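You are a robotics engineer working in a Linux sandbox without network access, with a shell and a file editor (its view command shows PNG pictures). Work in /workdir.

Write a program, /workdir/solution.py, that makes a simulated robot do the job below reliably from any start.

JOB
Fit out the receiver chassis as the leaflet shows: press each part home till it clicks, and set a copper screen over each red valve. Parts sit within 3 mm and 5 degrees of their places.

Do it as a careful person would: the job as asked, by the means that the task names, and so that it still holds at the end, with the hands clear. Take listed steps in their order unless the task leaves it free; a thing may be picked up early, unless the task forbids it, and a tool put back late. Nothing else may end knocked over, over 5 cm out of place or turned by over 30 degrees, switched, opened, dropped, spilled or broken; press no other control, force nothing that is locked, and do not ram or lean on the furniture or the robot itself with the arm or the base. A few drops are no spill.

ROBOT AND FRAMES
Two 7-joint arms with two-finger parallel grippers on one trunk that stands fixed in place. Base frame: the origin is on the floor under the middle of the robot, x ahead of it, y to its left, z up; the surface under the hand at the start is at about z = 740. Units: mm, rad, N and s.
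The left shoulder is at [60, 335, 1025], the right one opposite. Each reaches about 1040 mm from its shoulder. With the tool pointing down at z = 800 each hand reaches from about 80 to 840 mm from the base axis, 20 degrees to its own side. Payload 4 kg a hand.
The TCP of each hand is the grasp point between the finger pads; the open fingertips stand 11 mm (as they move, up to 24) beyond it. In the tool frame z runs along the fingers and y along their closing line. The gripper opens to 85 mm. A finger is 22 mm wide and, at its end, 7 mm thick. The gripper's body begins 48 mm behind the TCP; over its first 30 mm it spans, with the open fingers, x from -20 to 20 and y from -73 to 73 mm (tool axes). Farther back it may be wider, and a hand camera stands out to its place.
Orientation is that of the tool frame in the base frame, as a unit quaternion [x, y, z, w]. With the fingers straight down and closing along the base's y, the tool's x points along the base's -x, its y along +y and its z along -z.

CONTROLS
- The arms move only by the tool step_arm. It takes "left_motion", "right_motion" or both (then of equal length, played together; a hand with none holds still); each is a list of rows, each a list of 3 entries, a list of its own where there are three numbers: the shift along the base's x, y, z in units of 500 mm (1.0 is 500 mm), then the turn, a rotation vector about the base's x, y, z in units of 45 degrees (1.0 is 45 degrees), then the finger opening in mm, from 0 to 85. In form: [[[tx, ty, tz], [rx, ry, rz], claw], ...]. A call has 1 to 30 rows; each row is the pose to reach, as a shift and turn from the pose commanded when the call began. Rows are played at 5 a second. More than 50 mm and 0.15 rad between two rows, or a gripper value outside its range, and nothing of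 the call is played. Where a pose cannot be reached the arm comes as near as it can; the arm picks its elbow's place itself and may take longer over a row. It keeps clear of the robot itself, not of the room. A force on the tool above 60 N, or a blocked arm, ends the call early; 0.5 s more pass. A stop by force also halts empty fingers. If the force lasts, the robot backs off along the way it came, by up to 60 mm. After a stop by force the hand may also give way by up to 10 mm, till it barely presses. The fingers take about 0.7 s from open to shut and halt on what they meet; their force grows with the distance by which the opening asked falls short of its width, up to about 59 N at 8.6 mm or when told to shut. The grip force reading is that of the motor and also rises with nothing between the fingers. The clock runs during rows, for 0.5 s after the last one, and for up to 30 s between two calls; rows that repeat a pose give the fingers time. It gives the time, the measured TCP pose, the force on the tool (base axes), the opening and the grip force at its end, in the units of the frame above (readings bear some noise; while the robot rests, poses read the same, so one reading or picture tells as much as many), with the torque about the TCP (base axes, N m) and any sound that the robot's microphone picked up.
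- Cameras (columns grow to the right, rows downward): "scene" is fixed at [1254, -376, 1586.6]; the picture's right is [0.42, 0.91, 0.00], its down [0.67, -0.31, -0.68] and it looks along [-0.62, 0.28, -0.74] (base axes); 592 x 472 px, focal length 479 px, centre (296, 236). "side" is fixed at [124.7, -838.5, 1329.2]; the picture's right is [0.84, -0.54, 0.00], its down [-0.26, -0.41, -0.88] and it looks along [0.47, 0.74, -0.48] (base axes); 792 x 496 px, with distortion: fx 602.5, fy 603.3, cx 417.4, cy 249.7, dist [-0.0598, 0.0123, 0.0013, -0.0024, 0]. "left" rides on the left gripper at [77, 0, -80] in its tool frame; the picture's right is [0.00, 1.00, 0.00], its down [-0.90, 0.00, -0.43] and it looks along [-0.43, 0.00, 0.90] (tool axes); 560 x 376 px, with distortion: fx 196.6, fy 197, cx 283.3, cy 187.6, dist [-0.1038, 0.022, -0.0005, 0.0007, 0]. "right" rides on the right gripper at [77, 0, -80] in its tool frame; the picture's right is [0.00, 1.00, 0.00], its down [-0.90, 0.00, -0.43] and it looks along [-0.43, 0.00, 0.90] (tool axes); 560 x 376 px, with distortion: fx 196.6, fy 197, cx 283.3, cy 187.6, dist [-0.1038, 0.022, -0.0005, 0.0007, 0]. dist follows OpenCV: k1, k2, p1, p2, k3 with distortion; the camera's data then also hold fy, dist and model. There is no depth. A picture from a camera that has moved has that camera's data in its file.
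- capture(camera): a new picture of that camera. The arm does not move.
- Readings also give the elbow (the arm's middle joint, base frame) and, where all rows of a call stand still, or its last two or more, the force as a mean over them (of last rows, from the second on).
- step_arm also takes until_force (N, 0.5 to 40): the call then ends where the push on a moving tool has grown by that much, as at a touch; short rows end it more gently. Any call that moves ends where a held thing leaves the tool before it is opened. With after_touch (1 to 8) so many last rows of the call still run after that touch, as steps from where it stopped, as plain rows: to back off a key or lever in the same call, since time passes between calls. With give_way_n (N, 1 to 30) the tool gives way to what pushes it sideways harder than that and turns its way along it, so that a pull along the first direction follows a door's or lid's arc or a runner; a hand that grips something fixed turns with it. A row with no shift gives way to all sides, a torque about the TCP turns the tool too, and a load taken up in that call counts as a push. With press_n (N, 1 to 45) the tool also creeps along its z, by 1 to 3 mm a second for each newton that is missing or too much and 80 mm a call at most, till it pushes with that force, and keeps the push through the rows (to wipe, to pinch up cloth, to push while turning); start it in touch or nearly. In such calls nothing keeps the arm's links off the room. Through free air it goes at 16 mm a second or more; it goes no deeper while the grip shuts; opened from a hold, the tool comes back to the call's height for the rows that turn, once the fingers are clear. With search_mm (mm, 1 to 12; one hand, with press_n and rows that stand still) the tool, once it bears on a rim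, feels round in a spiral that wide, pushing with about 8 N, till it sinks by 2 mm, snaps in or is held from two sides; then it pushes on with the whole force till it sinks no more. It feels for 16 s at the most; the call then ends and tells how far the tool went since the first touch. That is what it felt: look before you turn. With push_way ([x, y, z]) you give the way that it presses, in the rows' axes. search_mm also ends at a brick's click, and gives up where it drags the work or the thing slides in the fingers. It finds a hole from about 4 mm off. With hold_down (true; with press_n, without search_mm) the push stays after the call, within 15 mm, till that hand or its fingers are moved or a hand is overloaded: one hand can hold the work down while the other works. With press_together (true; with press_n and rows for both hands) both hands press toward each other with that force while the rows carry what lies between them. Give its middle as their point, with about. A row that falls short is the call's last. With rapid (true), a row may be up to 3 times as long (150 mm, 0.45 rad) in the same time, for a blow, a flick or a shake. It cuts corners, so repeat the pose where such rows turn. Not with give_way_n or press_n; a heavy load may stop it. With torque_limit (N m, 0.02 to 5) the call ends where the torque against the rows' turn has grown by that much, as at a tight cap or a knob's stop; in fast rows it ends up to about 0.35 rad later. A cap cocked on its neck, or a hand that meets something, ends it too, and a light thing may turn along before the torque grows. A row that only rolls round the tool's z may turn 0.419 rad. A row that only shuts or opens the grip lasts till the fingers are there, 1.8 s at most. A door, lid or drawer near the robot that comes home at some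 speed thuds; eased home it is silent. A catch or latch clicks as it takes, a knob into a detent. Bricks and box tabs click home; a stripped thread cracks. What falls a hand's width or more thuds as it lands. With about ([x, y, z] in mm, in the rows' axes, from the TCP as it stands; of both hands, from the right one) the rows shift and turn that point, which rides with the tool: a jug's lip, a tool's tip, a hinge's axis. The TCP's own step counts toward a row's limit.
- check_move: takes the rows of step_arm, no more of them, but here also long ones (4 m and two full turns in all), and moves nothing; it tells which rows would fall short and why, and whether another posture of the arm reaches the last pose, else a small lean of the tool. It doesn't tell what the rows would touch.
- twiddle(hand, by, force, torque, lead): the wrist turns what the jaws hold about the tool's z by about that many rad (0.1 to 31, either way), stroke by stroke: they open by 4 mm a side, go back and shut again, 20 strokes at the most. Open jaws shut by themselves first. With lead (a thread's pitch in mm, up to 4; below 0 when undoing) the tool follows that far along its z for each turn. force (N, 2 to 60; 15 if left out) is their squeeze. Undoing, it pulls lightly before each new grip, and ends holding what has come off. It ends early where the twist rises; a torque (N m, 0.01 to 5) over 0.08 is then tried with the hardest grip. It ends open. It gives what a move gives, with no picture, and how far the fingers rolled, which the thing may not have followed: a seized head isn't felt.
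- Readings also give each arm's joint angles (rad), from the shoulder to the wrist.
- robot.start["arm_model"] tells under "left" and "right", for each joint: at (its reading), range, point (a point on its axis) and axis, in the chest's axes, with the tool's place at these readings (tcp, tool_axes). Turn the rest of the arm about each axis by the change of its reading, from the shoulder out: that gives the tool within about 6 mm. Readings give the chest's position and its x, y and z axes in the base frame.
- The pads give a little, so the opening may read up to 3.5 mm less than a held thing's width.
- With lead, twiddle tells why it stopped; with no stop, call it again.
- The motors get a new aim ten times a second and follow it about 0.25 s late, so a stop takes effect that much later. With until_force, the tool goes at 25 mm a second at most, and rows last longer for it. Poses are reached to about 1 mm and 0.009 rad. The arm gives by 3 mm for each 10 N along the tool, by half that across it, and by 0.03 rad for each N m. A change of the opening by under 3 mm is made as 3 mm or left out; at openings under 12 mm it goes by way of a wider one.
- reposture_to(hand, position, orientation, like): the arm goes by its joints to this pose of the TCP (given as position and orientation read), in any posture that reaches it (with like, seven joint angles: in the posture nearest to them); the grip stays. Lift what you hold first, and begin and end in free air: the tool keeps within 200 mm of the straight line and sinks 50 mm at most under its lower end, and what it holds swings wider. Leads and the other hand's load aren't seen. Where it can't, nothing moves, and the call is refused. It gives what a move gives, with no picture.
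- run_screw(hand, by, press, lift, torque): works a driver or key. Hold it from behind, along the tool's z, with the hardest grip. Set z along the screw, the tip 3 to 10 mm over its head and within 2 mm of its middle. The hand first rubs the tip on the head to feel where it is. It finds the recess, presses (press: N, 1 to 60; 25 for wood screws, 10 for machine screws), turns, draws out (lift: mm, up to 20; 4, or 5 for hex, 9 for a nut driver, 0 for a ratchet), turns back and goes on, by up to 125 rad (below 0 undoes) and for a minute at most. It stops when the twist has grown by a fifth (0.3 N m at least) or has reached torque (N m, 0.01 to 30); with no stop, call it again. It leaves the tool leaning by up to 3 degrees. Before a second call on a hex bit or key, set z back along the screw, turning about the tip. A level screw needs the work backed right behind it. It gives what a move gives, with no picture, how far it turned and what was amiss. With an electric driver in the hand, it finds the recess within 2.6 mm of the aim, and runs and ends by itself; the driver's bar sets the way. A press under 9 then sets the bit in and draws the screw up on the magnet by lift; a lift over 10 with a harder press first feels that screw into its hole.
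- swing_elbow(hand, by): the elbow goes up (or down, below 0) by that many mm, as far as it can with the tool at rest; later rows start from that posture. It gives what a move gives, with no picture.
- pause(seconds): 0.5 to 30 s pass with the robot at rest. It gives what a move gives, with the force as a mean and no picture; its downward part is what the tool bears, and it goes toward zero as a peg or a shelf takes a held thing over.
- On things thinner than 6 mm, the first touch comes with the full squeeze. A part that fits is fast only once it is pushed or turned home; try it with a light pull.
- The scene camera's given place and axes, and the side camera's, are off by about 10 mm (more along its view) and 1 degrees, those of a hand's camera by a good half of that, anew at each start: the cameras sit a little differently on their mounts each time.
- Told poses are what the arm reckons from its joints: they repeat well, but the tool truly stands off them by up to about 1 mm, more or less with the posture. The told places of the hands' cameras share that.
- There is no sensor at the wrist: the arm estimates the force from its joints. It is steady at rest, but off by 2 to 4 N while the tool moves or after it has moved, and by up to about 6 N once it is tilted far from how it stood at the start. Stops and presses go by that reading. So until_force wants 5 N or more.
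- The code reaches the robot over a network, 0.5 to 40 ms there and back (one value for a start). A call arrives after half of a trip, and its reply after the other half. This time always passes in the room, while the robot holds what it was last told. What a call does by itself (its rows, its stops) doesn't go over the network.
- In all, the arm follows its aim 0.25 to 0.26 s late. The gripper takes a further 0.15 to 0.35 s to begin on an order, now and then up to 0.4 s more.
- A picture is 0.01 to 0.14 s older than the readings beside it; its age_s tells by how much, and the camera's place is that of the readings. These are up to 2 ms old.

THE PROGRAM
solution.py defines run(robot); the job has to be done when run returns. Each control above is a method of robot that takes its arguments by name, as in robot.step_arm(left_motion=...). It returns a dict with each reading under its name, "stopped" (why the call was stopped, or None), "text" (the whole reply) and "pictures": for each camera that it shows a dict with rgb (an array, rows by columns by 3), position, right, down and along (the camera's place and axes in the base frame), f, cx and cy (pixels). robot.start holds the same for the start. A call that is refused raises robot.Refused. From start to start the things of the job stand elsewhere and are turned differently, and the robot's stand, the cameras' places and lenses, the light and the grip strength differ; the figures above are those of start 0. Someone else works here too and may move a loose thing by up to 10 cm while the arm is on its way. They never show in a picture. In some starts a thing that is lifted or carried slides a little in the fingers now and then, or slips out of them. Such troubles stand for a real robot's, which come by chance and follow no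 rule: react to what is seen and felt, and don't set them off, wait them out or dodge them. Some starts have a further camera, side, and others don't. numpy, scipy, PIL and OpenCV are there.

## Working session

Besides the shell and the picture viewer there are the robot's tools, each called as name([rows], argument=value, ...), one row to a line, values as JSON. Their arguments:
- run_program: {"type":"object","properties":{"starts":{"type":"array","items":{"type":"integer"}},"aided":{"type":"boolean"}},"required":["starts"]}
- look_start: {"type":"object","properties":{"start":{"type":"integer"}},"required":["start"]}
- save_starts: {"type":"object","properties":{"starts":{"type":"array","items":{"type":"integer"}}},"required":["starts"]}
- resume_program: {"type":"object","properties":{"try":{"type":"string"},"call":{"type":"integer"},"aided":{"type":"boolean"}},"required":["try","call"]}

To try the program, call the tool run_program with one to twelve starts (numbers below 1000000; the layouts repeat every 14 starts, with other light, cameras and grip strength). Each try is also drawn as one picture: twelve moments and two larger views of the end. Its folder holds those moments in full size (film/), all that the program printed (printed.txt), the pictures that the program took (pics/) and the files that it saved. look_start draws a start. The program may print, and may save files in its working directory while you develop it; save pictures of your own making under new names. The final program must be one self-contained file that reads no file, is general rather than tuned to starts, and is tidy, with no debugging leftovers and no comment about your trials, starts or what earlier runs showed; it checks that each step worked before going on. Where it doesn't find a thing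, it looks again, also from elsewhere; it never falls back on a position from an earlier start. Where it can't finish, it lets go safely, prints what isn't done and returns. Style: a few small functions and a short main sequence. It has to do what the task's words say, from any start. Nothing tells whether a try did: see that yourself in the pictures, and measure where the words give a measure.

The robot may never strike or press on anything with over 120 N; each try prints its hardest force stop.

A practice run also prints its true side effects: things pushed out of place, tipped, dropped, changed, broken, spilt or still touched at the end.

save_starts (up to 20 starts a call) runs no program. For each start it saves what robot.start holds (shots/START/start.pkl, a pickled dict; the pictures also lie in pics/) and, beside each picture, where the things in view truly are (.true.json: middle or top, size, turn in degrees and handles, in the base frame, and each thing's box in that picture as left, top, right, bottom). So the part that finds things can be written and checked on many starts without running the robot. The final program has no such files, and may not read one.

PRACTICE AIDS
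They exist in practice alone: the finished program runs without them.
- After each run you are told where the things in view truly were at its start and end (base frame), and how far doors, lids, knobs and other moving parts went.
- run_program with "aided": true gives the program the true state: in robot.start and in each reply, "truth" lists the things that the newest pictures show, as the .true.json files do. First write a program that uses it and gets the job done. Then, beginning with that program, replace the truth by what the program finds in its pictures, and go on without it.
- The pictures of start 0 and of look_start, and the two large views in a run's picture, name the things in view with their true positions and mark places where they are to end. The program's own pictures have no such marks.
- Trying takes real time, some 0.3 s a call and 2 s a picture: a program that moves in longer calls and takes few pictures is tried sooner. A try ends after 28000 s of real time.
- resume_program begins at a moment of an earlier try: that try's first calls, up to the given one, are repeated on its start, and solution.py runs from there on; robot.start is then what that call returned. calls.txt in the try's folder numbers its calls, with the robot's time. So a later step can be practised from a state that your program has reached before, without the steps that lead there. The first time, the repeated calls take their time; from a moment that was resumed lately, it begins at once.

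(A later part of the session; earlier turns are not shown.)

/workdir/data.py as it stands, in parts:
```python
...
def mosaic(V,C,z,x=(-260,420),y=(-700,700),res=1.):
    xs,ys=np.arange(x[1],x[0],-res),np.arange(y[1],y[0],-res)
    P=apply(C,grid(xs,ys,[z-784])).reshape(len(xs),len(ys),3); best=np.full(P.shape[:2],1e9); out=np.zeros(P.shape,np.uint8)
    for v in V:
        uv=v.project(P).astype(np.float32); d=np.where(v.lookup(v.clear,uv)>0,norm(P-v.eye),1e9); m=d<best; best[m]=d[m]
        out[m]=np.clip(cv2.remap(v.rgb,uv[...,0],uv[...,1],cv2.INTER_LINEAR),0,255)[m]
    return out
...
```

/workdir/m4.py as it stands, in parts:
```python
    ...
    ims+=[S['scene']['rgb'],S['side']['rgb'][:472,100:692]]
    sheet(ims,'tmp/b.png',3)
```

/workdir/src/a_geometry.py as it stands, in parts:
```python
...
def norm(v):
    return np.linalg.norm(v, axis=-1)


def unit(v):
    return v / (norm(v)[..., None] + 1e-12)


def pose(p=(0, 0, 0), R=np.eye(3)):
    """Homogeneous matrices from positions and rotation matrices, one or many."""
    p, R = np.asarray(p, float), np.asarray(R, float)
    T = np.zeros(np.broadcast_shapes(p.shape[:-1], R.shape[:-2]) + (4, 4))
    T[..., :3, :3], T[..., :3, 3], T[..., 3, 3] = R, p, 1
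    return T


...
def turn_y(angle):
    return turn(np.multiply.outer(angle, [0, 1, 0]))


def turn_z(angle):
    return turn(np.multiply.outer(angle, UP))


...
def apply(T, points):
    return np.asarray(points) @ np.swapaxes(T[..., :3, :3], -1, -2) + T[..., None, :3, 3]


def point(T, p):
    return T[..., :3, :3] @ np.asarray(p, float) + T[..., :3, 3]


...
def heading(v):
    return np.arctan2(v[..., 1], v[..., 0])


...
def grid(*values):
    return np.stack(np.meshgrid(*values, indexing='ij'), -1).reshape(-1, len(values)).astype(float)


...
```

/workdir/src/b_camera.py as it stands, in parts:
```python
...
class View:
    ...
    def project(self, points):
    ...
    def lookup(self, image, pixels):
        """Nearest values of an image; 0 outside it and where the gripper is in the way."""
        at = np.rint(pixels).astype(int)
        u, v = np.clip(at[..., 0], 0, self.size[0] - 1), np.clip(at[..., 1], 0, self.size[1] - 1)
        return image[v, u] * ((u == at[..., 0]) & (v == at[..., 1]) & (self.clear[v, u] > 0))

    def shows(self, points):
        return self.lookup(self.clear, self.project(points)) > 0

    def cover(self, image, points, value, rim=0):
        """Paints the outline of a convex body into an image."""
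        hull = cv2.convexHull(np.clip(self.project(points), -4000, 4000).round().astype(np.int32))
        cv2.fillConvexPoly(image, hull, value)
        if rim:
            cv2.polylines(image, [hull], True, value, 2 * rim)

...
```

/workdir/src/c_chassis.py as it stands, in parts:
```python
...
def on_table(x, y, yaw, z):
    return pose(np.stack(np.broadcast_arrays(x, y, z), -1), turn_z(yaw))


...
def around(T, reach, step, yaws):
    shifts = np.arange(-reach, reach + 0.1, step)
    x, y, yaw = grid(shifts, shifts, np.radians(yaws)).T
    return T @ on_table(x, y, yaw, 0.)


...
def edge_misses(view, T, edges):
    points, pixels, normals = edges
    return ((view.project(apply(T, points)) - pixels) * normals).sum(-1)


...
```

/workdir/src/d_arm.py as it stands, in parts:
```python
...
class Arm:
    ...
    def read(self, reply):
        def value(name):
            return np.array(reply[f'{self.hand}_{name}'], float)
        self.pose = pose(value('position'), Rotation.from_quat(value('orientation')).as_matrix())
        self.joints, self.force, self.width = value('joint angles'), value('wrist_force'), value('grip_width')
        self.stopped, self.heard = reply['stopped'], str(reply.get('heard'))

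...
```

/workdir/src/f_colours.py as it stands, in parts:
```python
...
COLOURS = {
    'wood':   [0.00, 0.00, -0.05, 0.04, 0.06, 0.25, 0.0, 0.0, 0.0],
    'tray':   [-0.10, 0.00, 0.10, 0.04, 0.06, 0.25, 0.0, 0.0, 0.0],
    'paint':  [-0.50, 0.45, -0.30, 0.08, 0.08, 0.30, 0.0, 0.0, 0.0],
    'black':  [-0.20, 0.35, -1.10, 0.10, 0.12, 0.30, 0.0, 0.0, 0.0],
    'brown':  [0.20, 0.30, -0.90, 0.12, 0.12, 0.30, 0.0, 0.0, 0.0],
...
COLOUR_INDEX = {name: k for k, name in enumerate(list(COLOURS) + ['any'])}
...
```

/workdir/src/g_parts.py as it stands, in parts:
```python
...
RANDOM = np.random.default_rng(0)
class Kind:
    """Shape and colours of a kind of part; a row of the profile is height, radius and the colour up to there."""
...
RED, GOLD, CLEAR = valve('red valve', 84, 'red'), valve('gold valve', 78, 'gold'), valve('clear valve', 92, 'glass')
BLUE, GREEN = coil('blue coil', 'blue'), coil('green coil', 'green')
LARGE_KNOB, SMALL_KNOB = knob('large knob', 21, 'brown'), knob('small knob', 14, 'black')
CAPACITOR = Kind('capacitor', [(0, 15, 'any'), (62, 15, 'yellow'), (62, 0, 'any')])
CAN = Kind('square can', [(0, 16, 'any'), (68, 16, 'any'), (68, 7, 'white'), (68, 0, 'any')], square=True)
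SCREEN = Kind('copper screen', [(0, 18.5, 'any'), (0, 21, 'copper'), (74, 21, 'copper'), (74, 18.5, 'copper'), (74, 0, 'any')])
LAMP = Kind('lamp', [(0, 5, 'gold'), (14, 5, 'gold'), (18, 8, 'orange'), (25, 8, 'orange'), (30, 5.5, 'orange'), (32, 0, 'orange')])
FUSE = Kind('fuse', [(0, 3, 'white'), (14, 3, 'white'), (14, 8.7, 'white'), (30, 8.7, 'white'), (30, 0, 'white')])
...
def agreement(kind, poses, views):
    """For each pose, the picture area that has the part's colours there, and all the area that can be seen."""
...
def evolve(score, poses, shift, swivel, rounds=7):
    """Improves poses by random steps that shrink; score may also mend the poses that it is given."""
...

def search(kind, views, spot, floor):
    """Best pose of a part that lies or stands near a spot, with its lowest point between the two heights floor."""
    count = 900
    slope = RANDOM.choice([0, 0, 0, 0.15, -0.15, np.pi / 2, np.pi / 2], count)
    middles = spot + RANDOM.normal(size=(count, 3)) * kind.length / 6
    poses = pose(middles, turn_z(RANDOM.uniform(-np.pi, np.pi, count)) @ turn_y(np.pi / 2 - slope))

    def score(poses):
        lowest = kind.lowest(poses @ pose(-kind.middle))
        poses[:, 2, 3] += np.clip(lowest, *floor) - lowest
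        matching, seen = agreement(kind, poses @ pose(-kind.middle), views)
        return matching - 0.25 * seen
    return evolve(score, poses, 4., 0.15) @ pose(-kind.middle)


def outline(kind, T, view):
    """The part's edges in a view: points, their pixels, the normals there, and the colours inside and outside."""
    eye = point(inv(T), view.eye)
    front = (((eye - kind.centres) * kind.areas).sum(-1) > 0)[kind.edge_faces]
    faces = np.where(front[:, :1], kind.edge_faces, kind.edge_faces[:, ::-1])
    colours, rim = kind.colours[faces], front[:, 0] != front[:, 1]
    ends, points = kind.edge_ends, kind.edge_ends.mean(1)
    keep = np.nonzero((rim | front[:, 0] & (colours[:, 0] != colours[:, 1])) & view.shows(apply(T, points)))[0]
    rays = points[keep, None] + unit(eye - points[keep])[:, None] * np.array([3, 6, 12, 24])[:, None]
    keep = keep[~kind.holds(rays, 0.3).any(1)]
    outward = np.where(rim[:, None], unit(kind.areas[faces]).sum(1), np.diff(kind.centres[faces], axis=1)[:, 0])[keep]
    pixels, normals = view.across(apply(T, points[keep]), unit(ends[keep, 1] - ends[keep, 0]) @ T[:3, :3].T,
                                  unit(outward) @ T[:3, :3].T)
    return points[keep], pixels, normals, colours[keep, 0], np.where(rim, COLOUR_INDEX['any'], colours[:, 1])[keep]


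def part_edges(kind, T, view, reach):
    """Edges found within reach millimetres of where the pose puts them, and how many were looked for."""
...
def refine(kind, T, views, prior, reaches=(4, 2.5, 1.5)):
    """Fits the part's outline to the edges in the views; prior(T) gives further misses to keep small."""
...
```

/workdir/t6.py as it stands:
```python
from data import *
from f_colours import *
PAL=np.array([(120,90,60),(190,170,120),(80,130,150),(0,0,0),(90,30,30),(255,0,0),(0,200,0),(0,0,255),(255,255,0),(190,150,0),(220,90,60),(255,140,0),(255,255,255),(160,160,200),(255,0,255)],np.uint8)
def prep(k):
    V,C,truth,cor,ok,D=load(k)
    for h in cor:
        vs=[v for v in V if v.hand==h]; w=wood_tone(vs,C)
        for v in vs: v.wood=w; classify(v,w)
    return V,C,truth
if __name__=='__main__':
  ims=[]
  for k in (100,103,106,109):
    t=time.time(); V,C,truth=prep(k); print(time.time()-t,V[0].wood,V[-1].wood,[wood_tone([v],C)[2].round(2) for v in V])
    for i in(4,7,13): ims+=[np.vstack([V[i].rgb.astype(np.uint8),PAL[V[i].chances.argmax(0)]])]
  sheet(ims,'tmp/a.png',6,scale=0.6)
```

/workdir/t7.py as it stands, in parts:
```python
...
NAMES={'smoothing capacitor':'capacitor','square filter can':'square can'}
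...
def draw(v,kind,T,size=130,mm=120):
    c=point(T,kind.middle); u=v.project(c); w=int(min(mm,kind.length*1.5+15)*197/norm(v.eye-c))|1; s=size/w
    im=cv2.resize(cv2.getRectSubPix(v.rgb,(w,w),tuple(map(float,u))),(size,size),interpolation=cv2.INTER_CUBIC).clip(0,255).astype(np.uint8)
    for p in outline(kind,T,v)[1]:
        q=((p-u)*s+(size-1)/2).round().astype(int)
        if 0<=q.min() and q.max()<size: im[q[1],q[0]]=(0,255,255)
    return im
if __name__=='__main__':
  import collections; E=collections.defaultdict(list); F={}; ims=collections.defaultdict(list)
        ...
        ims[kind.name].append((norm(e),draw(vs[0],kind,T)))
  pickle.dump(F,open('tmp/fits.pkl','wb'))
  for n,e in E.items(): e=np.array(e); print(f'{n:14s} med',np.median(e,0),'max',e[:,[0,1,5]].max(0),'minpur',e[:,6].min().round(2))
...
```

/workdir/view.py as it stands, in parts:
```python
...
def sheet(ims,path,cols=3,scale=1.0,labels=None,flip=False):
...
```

View /workdir/tmp/a.png

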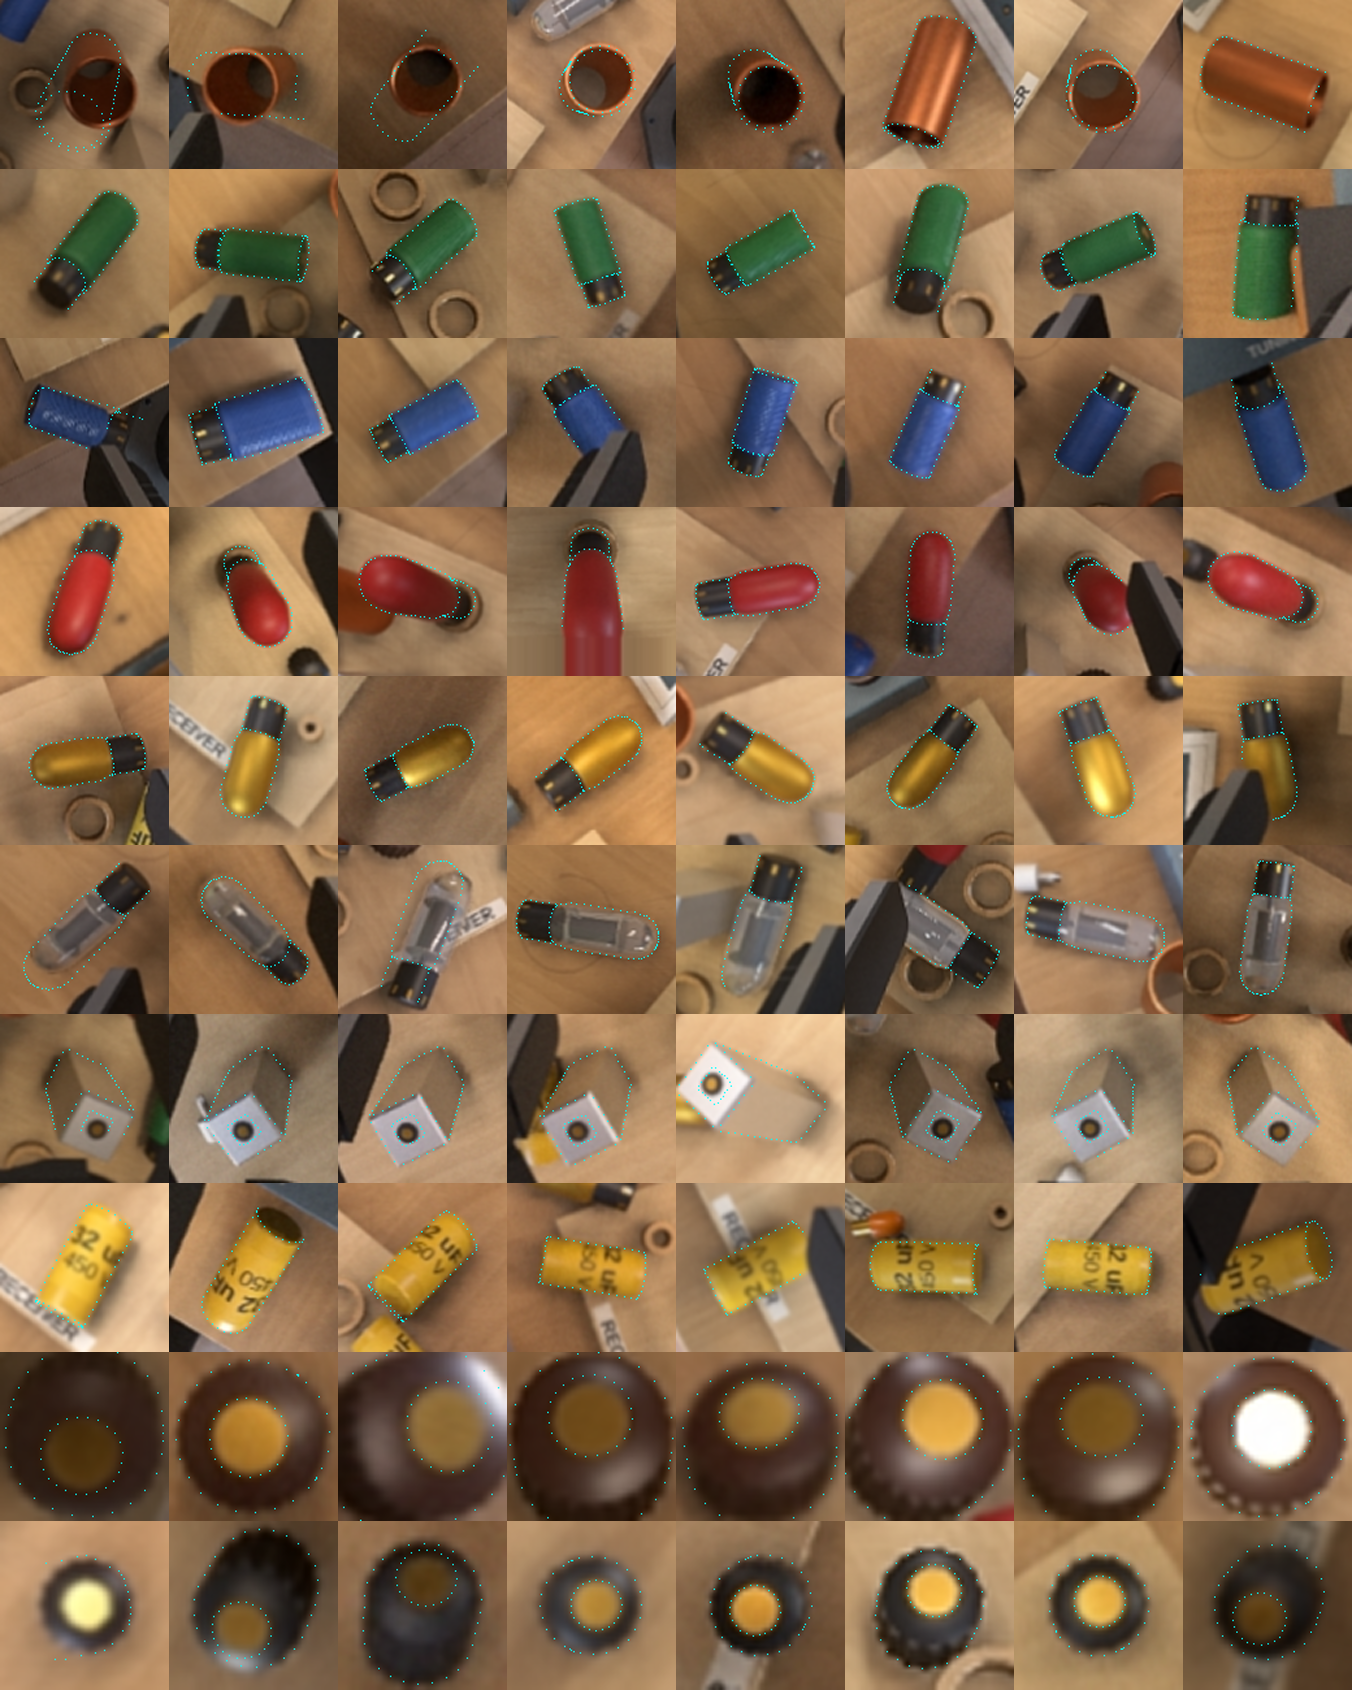

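```bash
cd /workdir; python - <<'E'
s=open('src/g_parts.py').read()
s=s.replace("""SCREEN = Kind('copper screen', [(0, 18.5, 'any'), (0, 21, 'copper'), (74, 21, 'copper'), (74, 18.5, 'copper'), (74, 0, 'any')])""",
"""SCREEN = Kind('copper screen', [(0, 21, 'copper'), (74, 21, 'copper'), (74, 0, 'copper')])""")
s=s.replace("(68, 7, 'white'), (68, 0, 'any')]","(68, 0, 'white')]")
a=s.index("def search("); b=s.index("def outline(")
s=s[:a]+'''def search(kind, views, spot, floor, standing):
    """Best pose of a part that lies or stands near a spot, with its lowest point between the two heights floor."""
    count, reach = (150, kind.radius / 2) if standing else (600, kind.length / 6)
    poses = pose(spot + RANDOM.normal(size=(count, 3)) * reach,
                 turn_z(RANDOM.uniform(-np.pi, np.pi, count)) @ turn_y(0 if standing else np.pi / 2))

    def score(poses):
        lowest = kind.lowest(poses @ pose(-kind.middle))
        poses[:, 2, 3] += np.clip(lowest, *floor) - lowest
        matching, seen = agreement(kind, poses @ pose(-kind.middle), views)
        return matching - 0.25 * seen
    return evolve(score, poses, 4., np.array([0.06, 0.06, 0.2])) @ pose(-kind.middle)


'''+s[b:]
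s+='''

def quality(kind, T, views):
    """0 to 1: how well the colours and the edges in the views bear out the pose."""
    matching, seen = agreement(kind, T, views)
    found = sought = 0
    for view in views:
        edges, weights = part_edges(kind, T, view, 1.5)
        scale = norm(view.eye - point(T, kind.middle)) / view.focal[0]
        found += (weights * (np.abs(edge_misses(view, T, edges)) < max(1., 0.8 / scale))).sum()
        sought += len(outline(kind, T, view)[0])
    return np.sqrt(matching / seen * found / max(sought, 25))
'''
open('src/g_parts.py','w').write(s)
E
cat > src/h_scene.py <<'E'
from g_parts import *
import copy

# --------------------------------------------------------------------- scene

TRAY_TOP = 748.
TRAY_HALF = np.array([150., 110.])
TRAY_RINGS = {1: [(100, 75, 19), (100, 0, 19), (5, 75, 19), (-90, 75, 19), (5, -75, 19)],
              -1: [(100, 0, 19), (100, -75, 19), (-89, 75, 12), (-89, -74, 10)]}
LEAFLET_HALF, LEAFLET_DEPTH, LEAFLET_SLOPE = 210., 152., 1.7
CHASSIS_BLOCKS = [((-5, 0), (100, 175), 0.), ((62, 122), (17, 38), 55.), ((62, 122), (26, 24), 50.)]
GOOD_FIT, POOR_FIT = 0.55, 0.36


class Part:
    """A part and where it was last seen."""

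    def __init__(self, kind, T):
        self.kind, self.pose, self.place = kind, T, None

    @property
    def middle(self):
        return point(self.pose, self.kind.middle)

    @property
    def corners(self):
        return apply(self.pose, self.kind.corners[:, ::3].reshape(-1, 3))

    def prism(self):
        axis, radius = self.pose[:3, 2], self.kind.radius
        upright = abs(axis[2]) > 0.97
        frame = on_table(*self.middle[:2], heading(self.pose[:3, 0] if upright and self.kind.square else axis), 0.)
        rounding = 0. if self.kind.square else radius * axis[2] ** 2
        half = np.array([self.kind.length / 2 * norm(axis[:2]) + radius * abs(axis[2]), radius])
        return prism(frame, 0, 0, self.corners[:, 2].max(), half - rounding, rounding)


def share(views, colours, points):
    """The chance that the points have one of the colours, as a mean over the views that show them."""
    total, count = 0., 1e-6
    for view in views:
        pixels, weight = view.project(points), 1e5 / norm(points - view.eye) ** 2
        total = total + weight * sum(view.lookup(view.chances[COLOUR_INDEX[colour]], pixels) / 255 for colour in colours)
        count = count + weight * view.lookup(view.clear, pixels)
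    return total / (count + 0.1)


def fit_board(views, guesses, colour, edge, outward):
    """The level pose that has the colour on the inner side of a board's edge, and wood on the outer side."""
    def score(poses):
        inner, outer = (apply(poses, np.vstack([edge + side * d * outward for d in (3, 9)])) for side in (-1, 1))
        return (share(views, [colour], inner) * share(views, ['wood'], outer)).mean(-1)
    best = evolve(score, guesses, np.array([5., 5., 0.]), 0.03 * UP, rounds=4)
    return best if score(best) > 0.1 else None


class Scene:
    """All that is known of the table."""

    def __init__(self, chassis):
        self.chassis, self.parts, self.trays, self.leaflet, self.table = chassis, [], {}, None, None

    def chart(self, views):
        """Finds the table's outline, the trays and the leaflet."""
        cells = apply(self.chassis, grid(np.arange(-400, 500, 8), np.arange(-800, 800, 8), [TABLE - CHASSIS_TOP]))
        wood = (share(views, ['wood', 'tray'], cells) > 0.6).reshape(-1, 200).astype(np.uint8)
        labels = cv2.connectedComponents(cv2.morphologyEx(wood, cv2.MORPH_OPEN, np.ones((5, 5))))[1].ravel()
        self.table = cv2.convexHull(np.float32(cells[(labels > 0) & (np.bincount(labels)[labels] > 300), :2]))
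        along = np.linspace(-0.9, 0.9, 7)
        rim = np.r_[grid([-1, 1], along, [0]), grid(along, [-1, 1], [0])]
        for side in (1, -1):
            guess = self.chassis @ pose([0, 340 * side, TRAY_TOP - CHASSIS_TOP])
            near = sorted(views, key=lambda view: norm(view.eye - guess[:3, 3]))[:4]
            tray = fit_board(near, around(guess, 72, 9, np.arange(-16, 17, 4)), 'tray', rim * [*TRAY_HALF, 0], np.trunc(rim))
            if tray is not None:
                self.trays[side] = tray
        rise = unit(np.array([1, 0, LEAFLET_SLOPE]))
        rim = np.r_[grid([0], np.linspace(-0.95, 0.95, 15)), grid([20, 50, 80, 110], [-1, 1])]
        edge = rim[:, :1] * rise + rim[:, 1:] * [0, LEAFLET_HALF, 0]
        guess = self.chassis @ pose([220, 0, TABLE - CHASSIS_TOP])
        near = sorted(views, key=lambda view: norm(view.eye - guess[:3, 3]))[:8]
        self.leaflet = fit_board(near, around(guess, 63, 9, np.arange(-16, 17, 4)), 'white', edge,
                                 np.where(rim[:, :1] > 0, rim[:, 1:] * [0, 1, 0], [-1, 0, 0]))

    def inland(self, points):
        """How far points lie within the table's outline."""
        corners = self.table[:, 0]
        sides = unit(np.roll(corners, -1, 0) - corners)
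        return ((points[..., None, :2] - corners) * (sides[:, ::-1] * [-1, 1])).sum(-1).min(-1)

    def floor(self, spot):
        """Lowest and highest level on which a thing can rest near a spot."""
        local = point(inv(self.chassis), spot) - CHASSIS_MIDDLE
        return (CHASSIS_TOP, CHASSIS_TOP + 9) if (np.abs(local[:2]) < CHASSIS_HALF).all() else (TABLE, TRAY_TOP)

    def fixtures(self):
        prisms = [prism(np.eye(4), 0, 0, TABLE, (3000, 3000))]
        prisms += [prism(self.chassis, *middle, top, half) for middle, half, top in CHASSIS_BLOCKS]
        for side, tray in self.trays.items():
            prisms += [prism(tray, 0, 0, 0, TRAY_HALF + 1)] + [prism(tray, x, y, 8, radius=r) for x, y, r in TRAY_RINGS[side]]
        if self.leaflet is None:
            return prisms + [prism(self.chassis, 290, 0, 150, (150, 280), slope=1.2)]
        half = LEAFLET_DEPTH / 2
        return prisms + [prism(self.leaflet, half - 4, 0, half * LEAFLET_SLOPE, (half, LEAFLET_HALF + 5), slope=LEAFLET_SLOPE)]

    def sight(self, view, skip=None, before=None):
        """The view without the things that are known, or without those that stand before a spot."""
        bodies = [apply(self.chassis, CUBE * [*half, (top + 44) / 2] + [*middle, (top - 44) / 2]) for middle, half, top in CHASSIS_BLOCKS]
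        if before is not None and self.floor(before)[0] > TABLE or before is not None and before[2] > CHASSIS_TOP + 20:
            bodies = bodies[1:]
        if self.leaflet is not None:
            bodies.append(apply(self.leaflet, grid(np.linspace(0, LEAFLET_DEPTH, 6), np.linspace(-1, 1, 9) * LEAFLET_HALF) @ [[1, 0, LEAFLET_SLOPE], [0, 1, 0]]))
        bodies += [part.corners for part in self.parts if part is not skip]
        view = copy.copy(view)
        view.clear = view.clear.copy()
        for corners in bodies:
            if view.shows(corners).any() and (before is None or hides(corners, view.eye, before)):
                view.cover(view.clear, corners, 0, rim=1)
        return view

    def best_views(self, views, spot, skip=None):
        """The four views that show the surroundings of a spot best."""
        def worth(view):
            return view.shows(spot + CUBE * 12).mean() ** 2 / norm(view.eye - spot)
        views = [self.sight(view, skip, spot) for view in sorted(views, key=worth)[-6:]]
        return [view for view in sorted(views, key=worth)[-4:] if worth(view) > 0]

    def settle(self, kind, T, views):
        """Refines the pose of a part that rests on something."""
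        low, high = self.floor(point(T, kind.middle))
        return refine(kind, T, views, lambda T: [max(low - kind.lowest(T), kind.lowest(T) - high, 0)])

    def find(self, kind, views, near=None):
        """A part of this kind that is not known yet, anywhere or within 150 mm of a spot; None if none is seen."""
        unknown = [self.sight(view) for view in views]
        low, high = (self.table.min((0, 1)), self.table.max((0, 1))) if near is None else (near[:2] - 150, near[:2] + 150)
        xs, ys = np.arange(low[0], high[0], 5.), np.arange(low[1], high[1], 5.)
        cells = grid(xs, ys, [0]).reshape(len(xs), len(ys), 3)
        local = apply(inv(self.chassis), cells) - CHASSIS_MIDDLE
        cells[..., 2] = np.where((np.abs(local[..., :2]) < CHASSIS_HALF).all(-1), CHASSIS_TOP, TABLE + 4)
        valid, seeds = self.inland(cells) > -5, []
        for standing, height in ((False, kind.radius), (True, kind.length * (1 if kind.square else 0.7))):
            chance = share(unknown, [list(COLOURS)[kind.main]], cells + UP * height) * valid
            chance = cv2.GaussianBlur(chance, (0, 0), kind.radius / 12)
            chance -= 0.8 * cv2.GaussianBlur(chance, (0, 0), kind.radius / 2.5)
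            tops = (chance == cv2.dilate(chance, np.ones((9, 9)))) & (chance > 0.05)
            seeds += [(value, standing, cell + UP * height) for value, cell in zip(chance[tops], cells[tops])]
        best, best_fit = None, POOR_FIT
        for _, standing, spot in sorted(seeds, key=lambda seed: -seed[0])[:8]:
            if best_fit > GOOD_FIT and norm(spot - best.middle) > kind.length:
                continue
            T = search(kind, self.best_views(unknown, spot), spot, self.floor(spot), standing)
            plain = self.best_views(views, point(T, kind.middle))
            T = self.settle(kind, T, plain)
            fit = min(quality(kind, T, plain), quality(kind, T, self.best_views(unknown, spot)) + 0.1)
            if fit > best_fit:
                best, best_fit = Part(kind, T), fit
                best.fit = fit
        return best


def hides(corners, eye, spot):
    """Whether a body reaches in between an eye and a spot."""
    return corners[:, 2].max() > spot[2] + 5 and (corners.mean(0) - spot)[:2] @ (eye - spot)[:2] > 0
E
cat > t8.py <<'E'
from t7 import *
from h_scene import *
ORDER=[RED,RED,GREEN,BLUE,CAPACITOR,CAPACITOR,GOLD,SCREEN,SCREEN,CAN,CAN,CLEAR,CLEAR,LARGE_KNOB,SMALL_KNOB,SMALL_KNOB,LAMP,FUSE]
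def one(k):
    V,C,truth=prep(k); t0=time.time(); S=Scene(C); S.chart(V); t1=time.time(); msg=''; R=[]
    for kind in ORDER:
        p=S.find(kind,V)
        if p is None: msg+=f' [no {kind.name}]'; continue
        S.parts.append(p)
        ts=[t for t in truth if NAMES.get(t['name'],t['name'])==kind.name]; e=np.zeros(3); dt=0
        if ts:
            t=min(ts,key=lambda t:norm(t['centre']-p.middle)); e=p.middle-t['centre']; tilt=np.degrees(np.arccos(p.pose[2,2])); dt=abs(tilt-t['tilt'])
            if kind in(SCREEN,CAPACITOR): dt=min(dt,abs(180-tilt-t['tilt']))
            if norm(e)>3.5 or dt>6: msg+=f' [{kind.name} {norm(e):.0f}mm {dt:.0f}deg q{p.fit:.2f}]'
        R.append((kind.name,p.pose,e,dt,p.fit,draw(S.best_views(V,p.middle,p)[-1],kind,p.pose)))
    M=mosaic(V,C,744,res=2.); 
    def px(P): L=apply(inv(C),P); return np.c_[(700-L[:,1])/2,(420-L[:,0])/2].round().astype(np.int32)
    cv2.polylines(M,[px(np.c_[S.table[:,0],np.full(len(S.table),740)])],True,(0,255,0))
    for side,T in S.trays.items():
        cv2.polylines(M,[px(apply(T,np.array([[1,1,0],[1,-1,0],[-1,-1,0],[-1,1,0]])*[150,110,0]))],True,(255,0,0))
        for x,y,r in TRAY_RINGS[side]: cv2.circle(M,tuple(map(int,px(apply(T,[[x,y,0]]))[0])),r//2,(255,0,0))
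    if S.leaflet is not None: cv2.polylines(M,[px(apply(S.leaflet,[[0,210,0],[0,-210,0]]))],True,(255,0,255))
    print(k,f'{t1-t0:.0f}s {time.time()-t1:.0f}s',msg,flush=True)
    return k,R,M,(S.chassis,S.trays,S.leaflet,S.table)
if __name__=='__main__':
    from multiprocessing import Pool; import collections
    ks=[int(a) for a in sys.argv[1:]] or KS
    with Pool(2) as P: A=P.map(one,ks,1)
    pickle.dump(A,open('tmp/fits.pkl','wb'))
    sheet([a[2] for a in A[:12]],'tmp/b.png',3,labels=ks)
    E=collections.defaultdict(list)
    for a in A:
        for r in a[1]: E[r[0]].append(r)
    out=[]
    for n,l in E.items():
        e=np.array([[norm(r[2]),r[2][2],r[2]@r[1][:3,2],r[3],r[4]] for r in l]); print(f'{n:14s}',len(l),'err,z,axial,tilt,q',np.median(e,0),'minq',e[:,4].min().round(2))
        l.sort(key=lambda r:r[4]); out+=[r[5] for r in (l*9)[:6]+(l*2)[-2:]]
    sheet(out,'tmp/a.png',16,labels=['']*200)
E
export OMP_NUM_THREADS=1 OPENBLAS_NUM_THREADS=1; time python t8.py
```

```text
101 1s 52s  [capacitor 3mm 6deg q0.47] [clear valve 319mm 2deg q0.36] [small knob 2mm 11deg q0.47]
100 2s 53s  [clear valve 397mm 4deg q0.45] [small knob 332mm 93deg q0.66] [small knob 455mm 90deg q0.40]
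103 2s 52s  [green coil 15mm 2deg q0.66] [clear valve 345mm 2deg q0.39] [small knob 344mm 84deg q0.61]
102 2s 59s  [clear valve 4mm 5deg q0.55] [small knob 244mm 86deg q0.37] [no lamp]
104 2s 53s  [green coil 6mm 5deg q0.63] [clear valve 496mm 5deg q0.41]
105 2s 49s  [square can 411mm 73deg q0.57] [clear valve 373mm 5deg q0.39] [small knob 2mm 91deg q0.50] [small knob 163mm 106deg q0.41]
106 2s 31s  [square can 453mm 80deg q0.55] [small knob 253mm 89deg q0.54]
107 2s 32s  [square can 271mm 19deg q0.40] [square can 382mm 76deg q0.55] [clear valve 406mm 69deg q0.41] [no clear valve]
108 1s 34s  [capacitor 4mm 6deg q0.55] [small knob 2mm 89deg q0.47] [small knob 581mm 92deg q0.42]
109 1s 31s  [square can 416mm 74deg q0.56] [small knob 160mm 90deg q0.45]
111 1s 34s  [clear valve 564mm 4deg q0.42] [clear valve 510mm 69deg q0.41] [small knob 353mm 94deg q0.56]
110 1s 39s  [no clear valve] [small knob 269mm 88deg q0.63] [small knob 3mm 89deg q0.60]
red valve      24 err,z,axial,tilt,q [1.21 0.23 0.4  1.   0.65] minq 0.53
green coil     12 err,z,axial,tilt,q [ 1.37 -1.16 -0.2   0.88  0.75] minq 0.63
blue coil      12 err,z,axial,tilt,q [ 1.11 -0.66 -0.03  0.47  0.76] minq 0.65
capacitor      24 err,z,axial,tilt,q [ 1.99 -1.14 -0.32  0.6   0.61] minq 0.47
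gold valve     12 err,z,axial,tilt,q [ 1.6  -0.38  0.71  1.11  0.66] minq 0.54
copper screen  24 err,z,axial,tilt,q [ 1.06 -0.29 -0.31  0.88  0.74] minq 0.58
square can     24 err,z,axial,tilt,q [ 2.15 -1.85 -1.9   2.24  0.55] minq 0.4
clear valve    22 err,z,axial,tilt,q [2.61 0.16 1.13 2.21 0.56] minq 0.36
large knob     12 err,z,axial,tilt,q [1.74 1.29 1.3  2.1  0.62] minq 0.53
small knob     24 err,z,axial,tilt,q [ 2.95  1.68  2.01 85.21  0.55] minq 0.37
lamp           11 err,z,axial,tilt,q [0.   0.   0.   0.   0.56] minq 0.43
fuse           12 err,z,axial,tilt,q [0.   0.   0.   0.   0.74] minq 0.56
real	4m45.618s
user	8m36.776s
sys	0m14.228s
```

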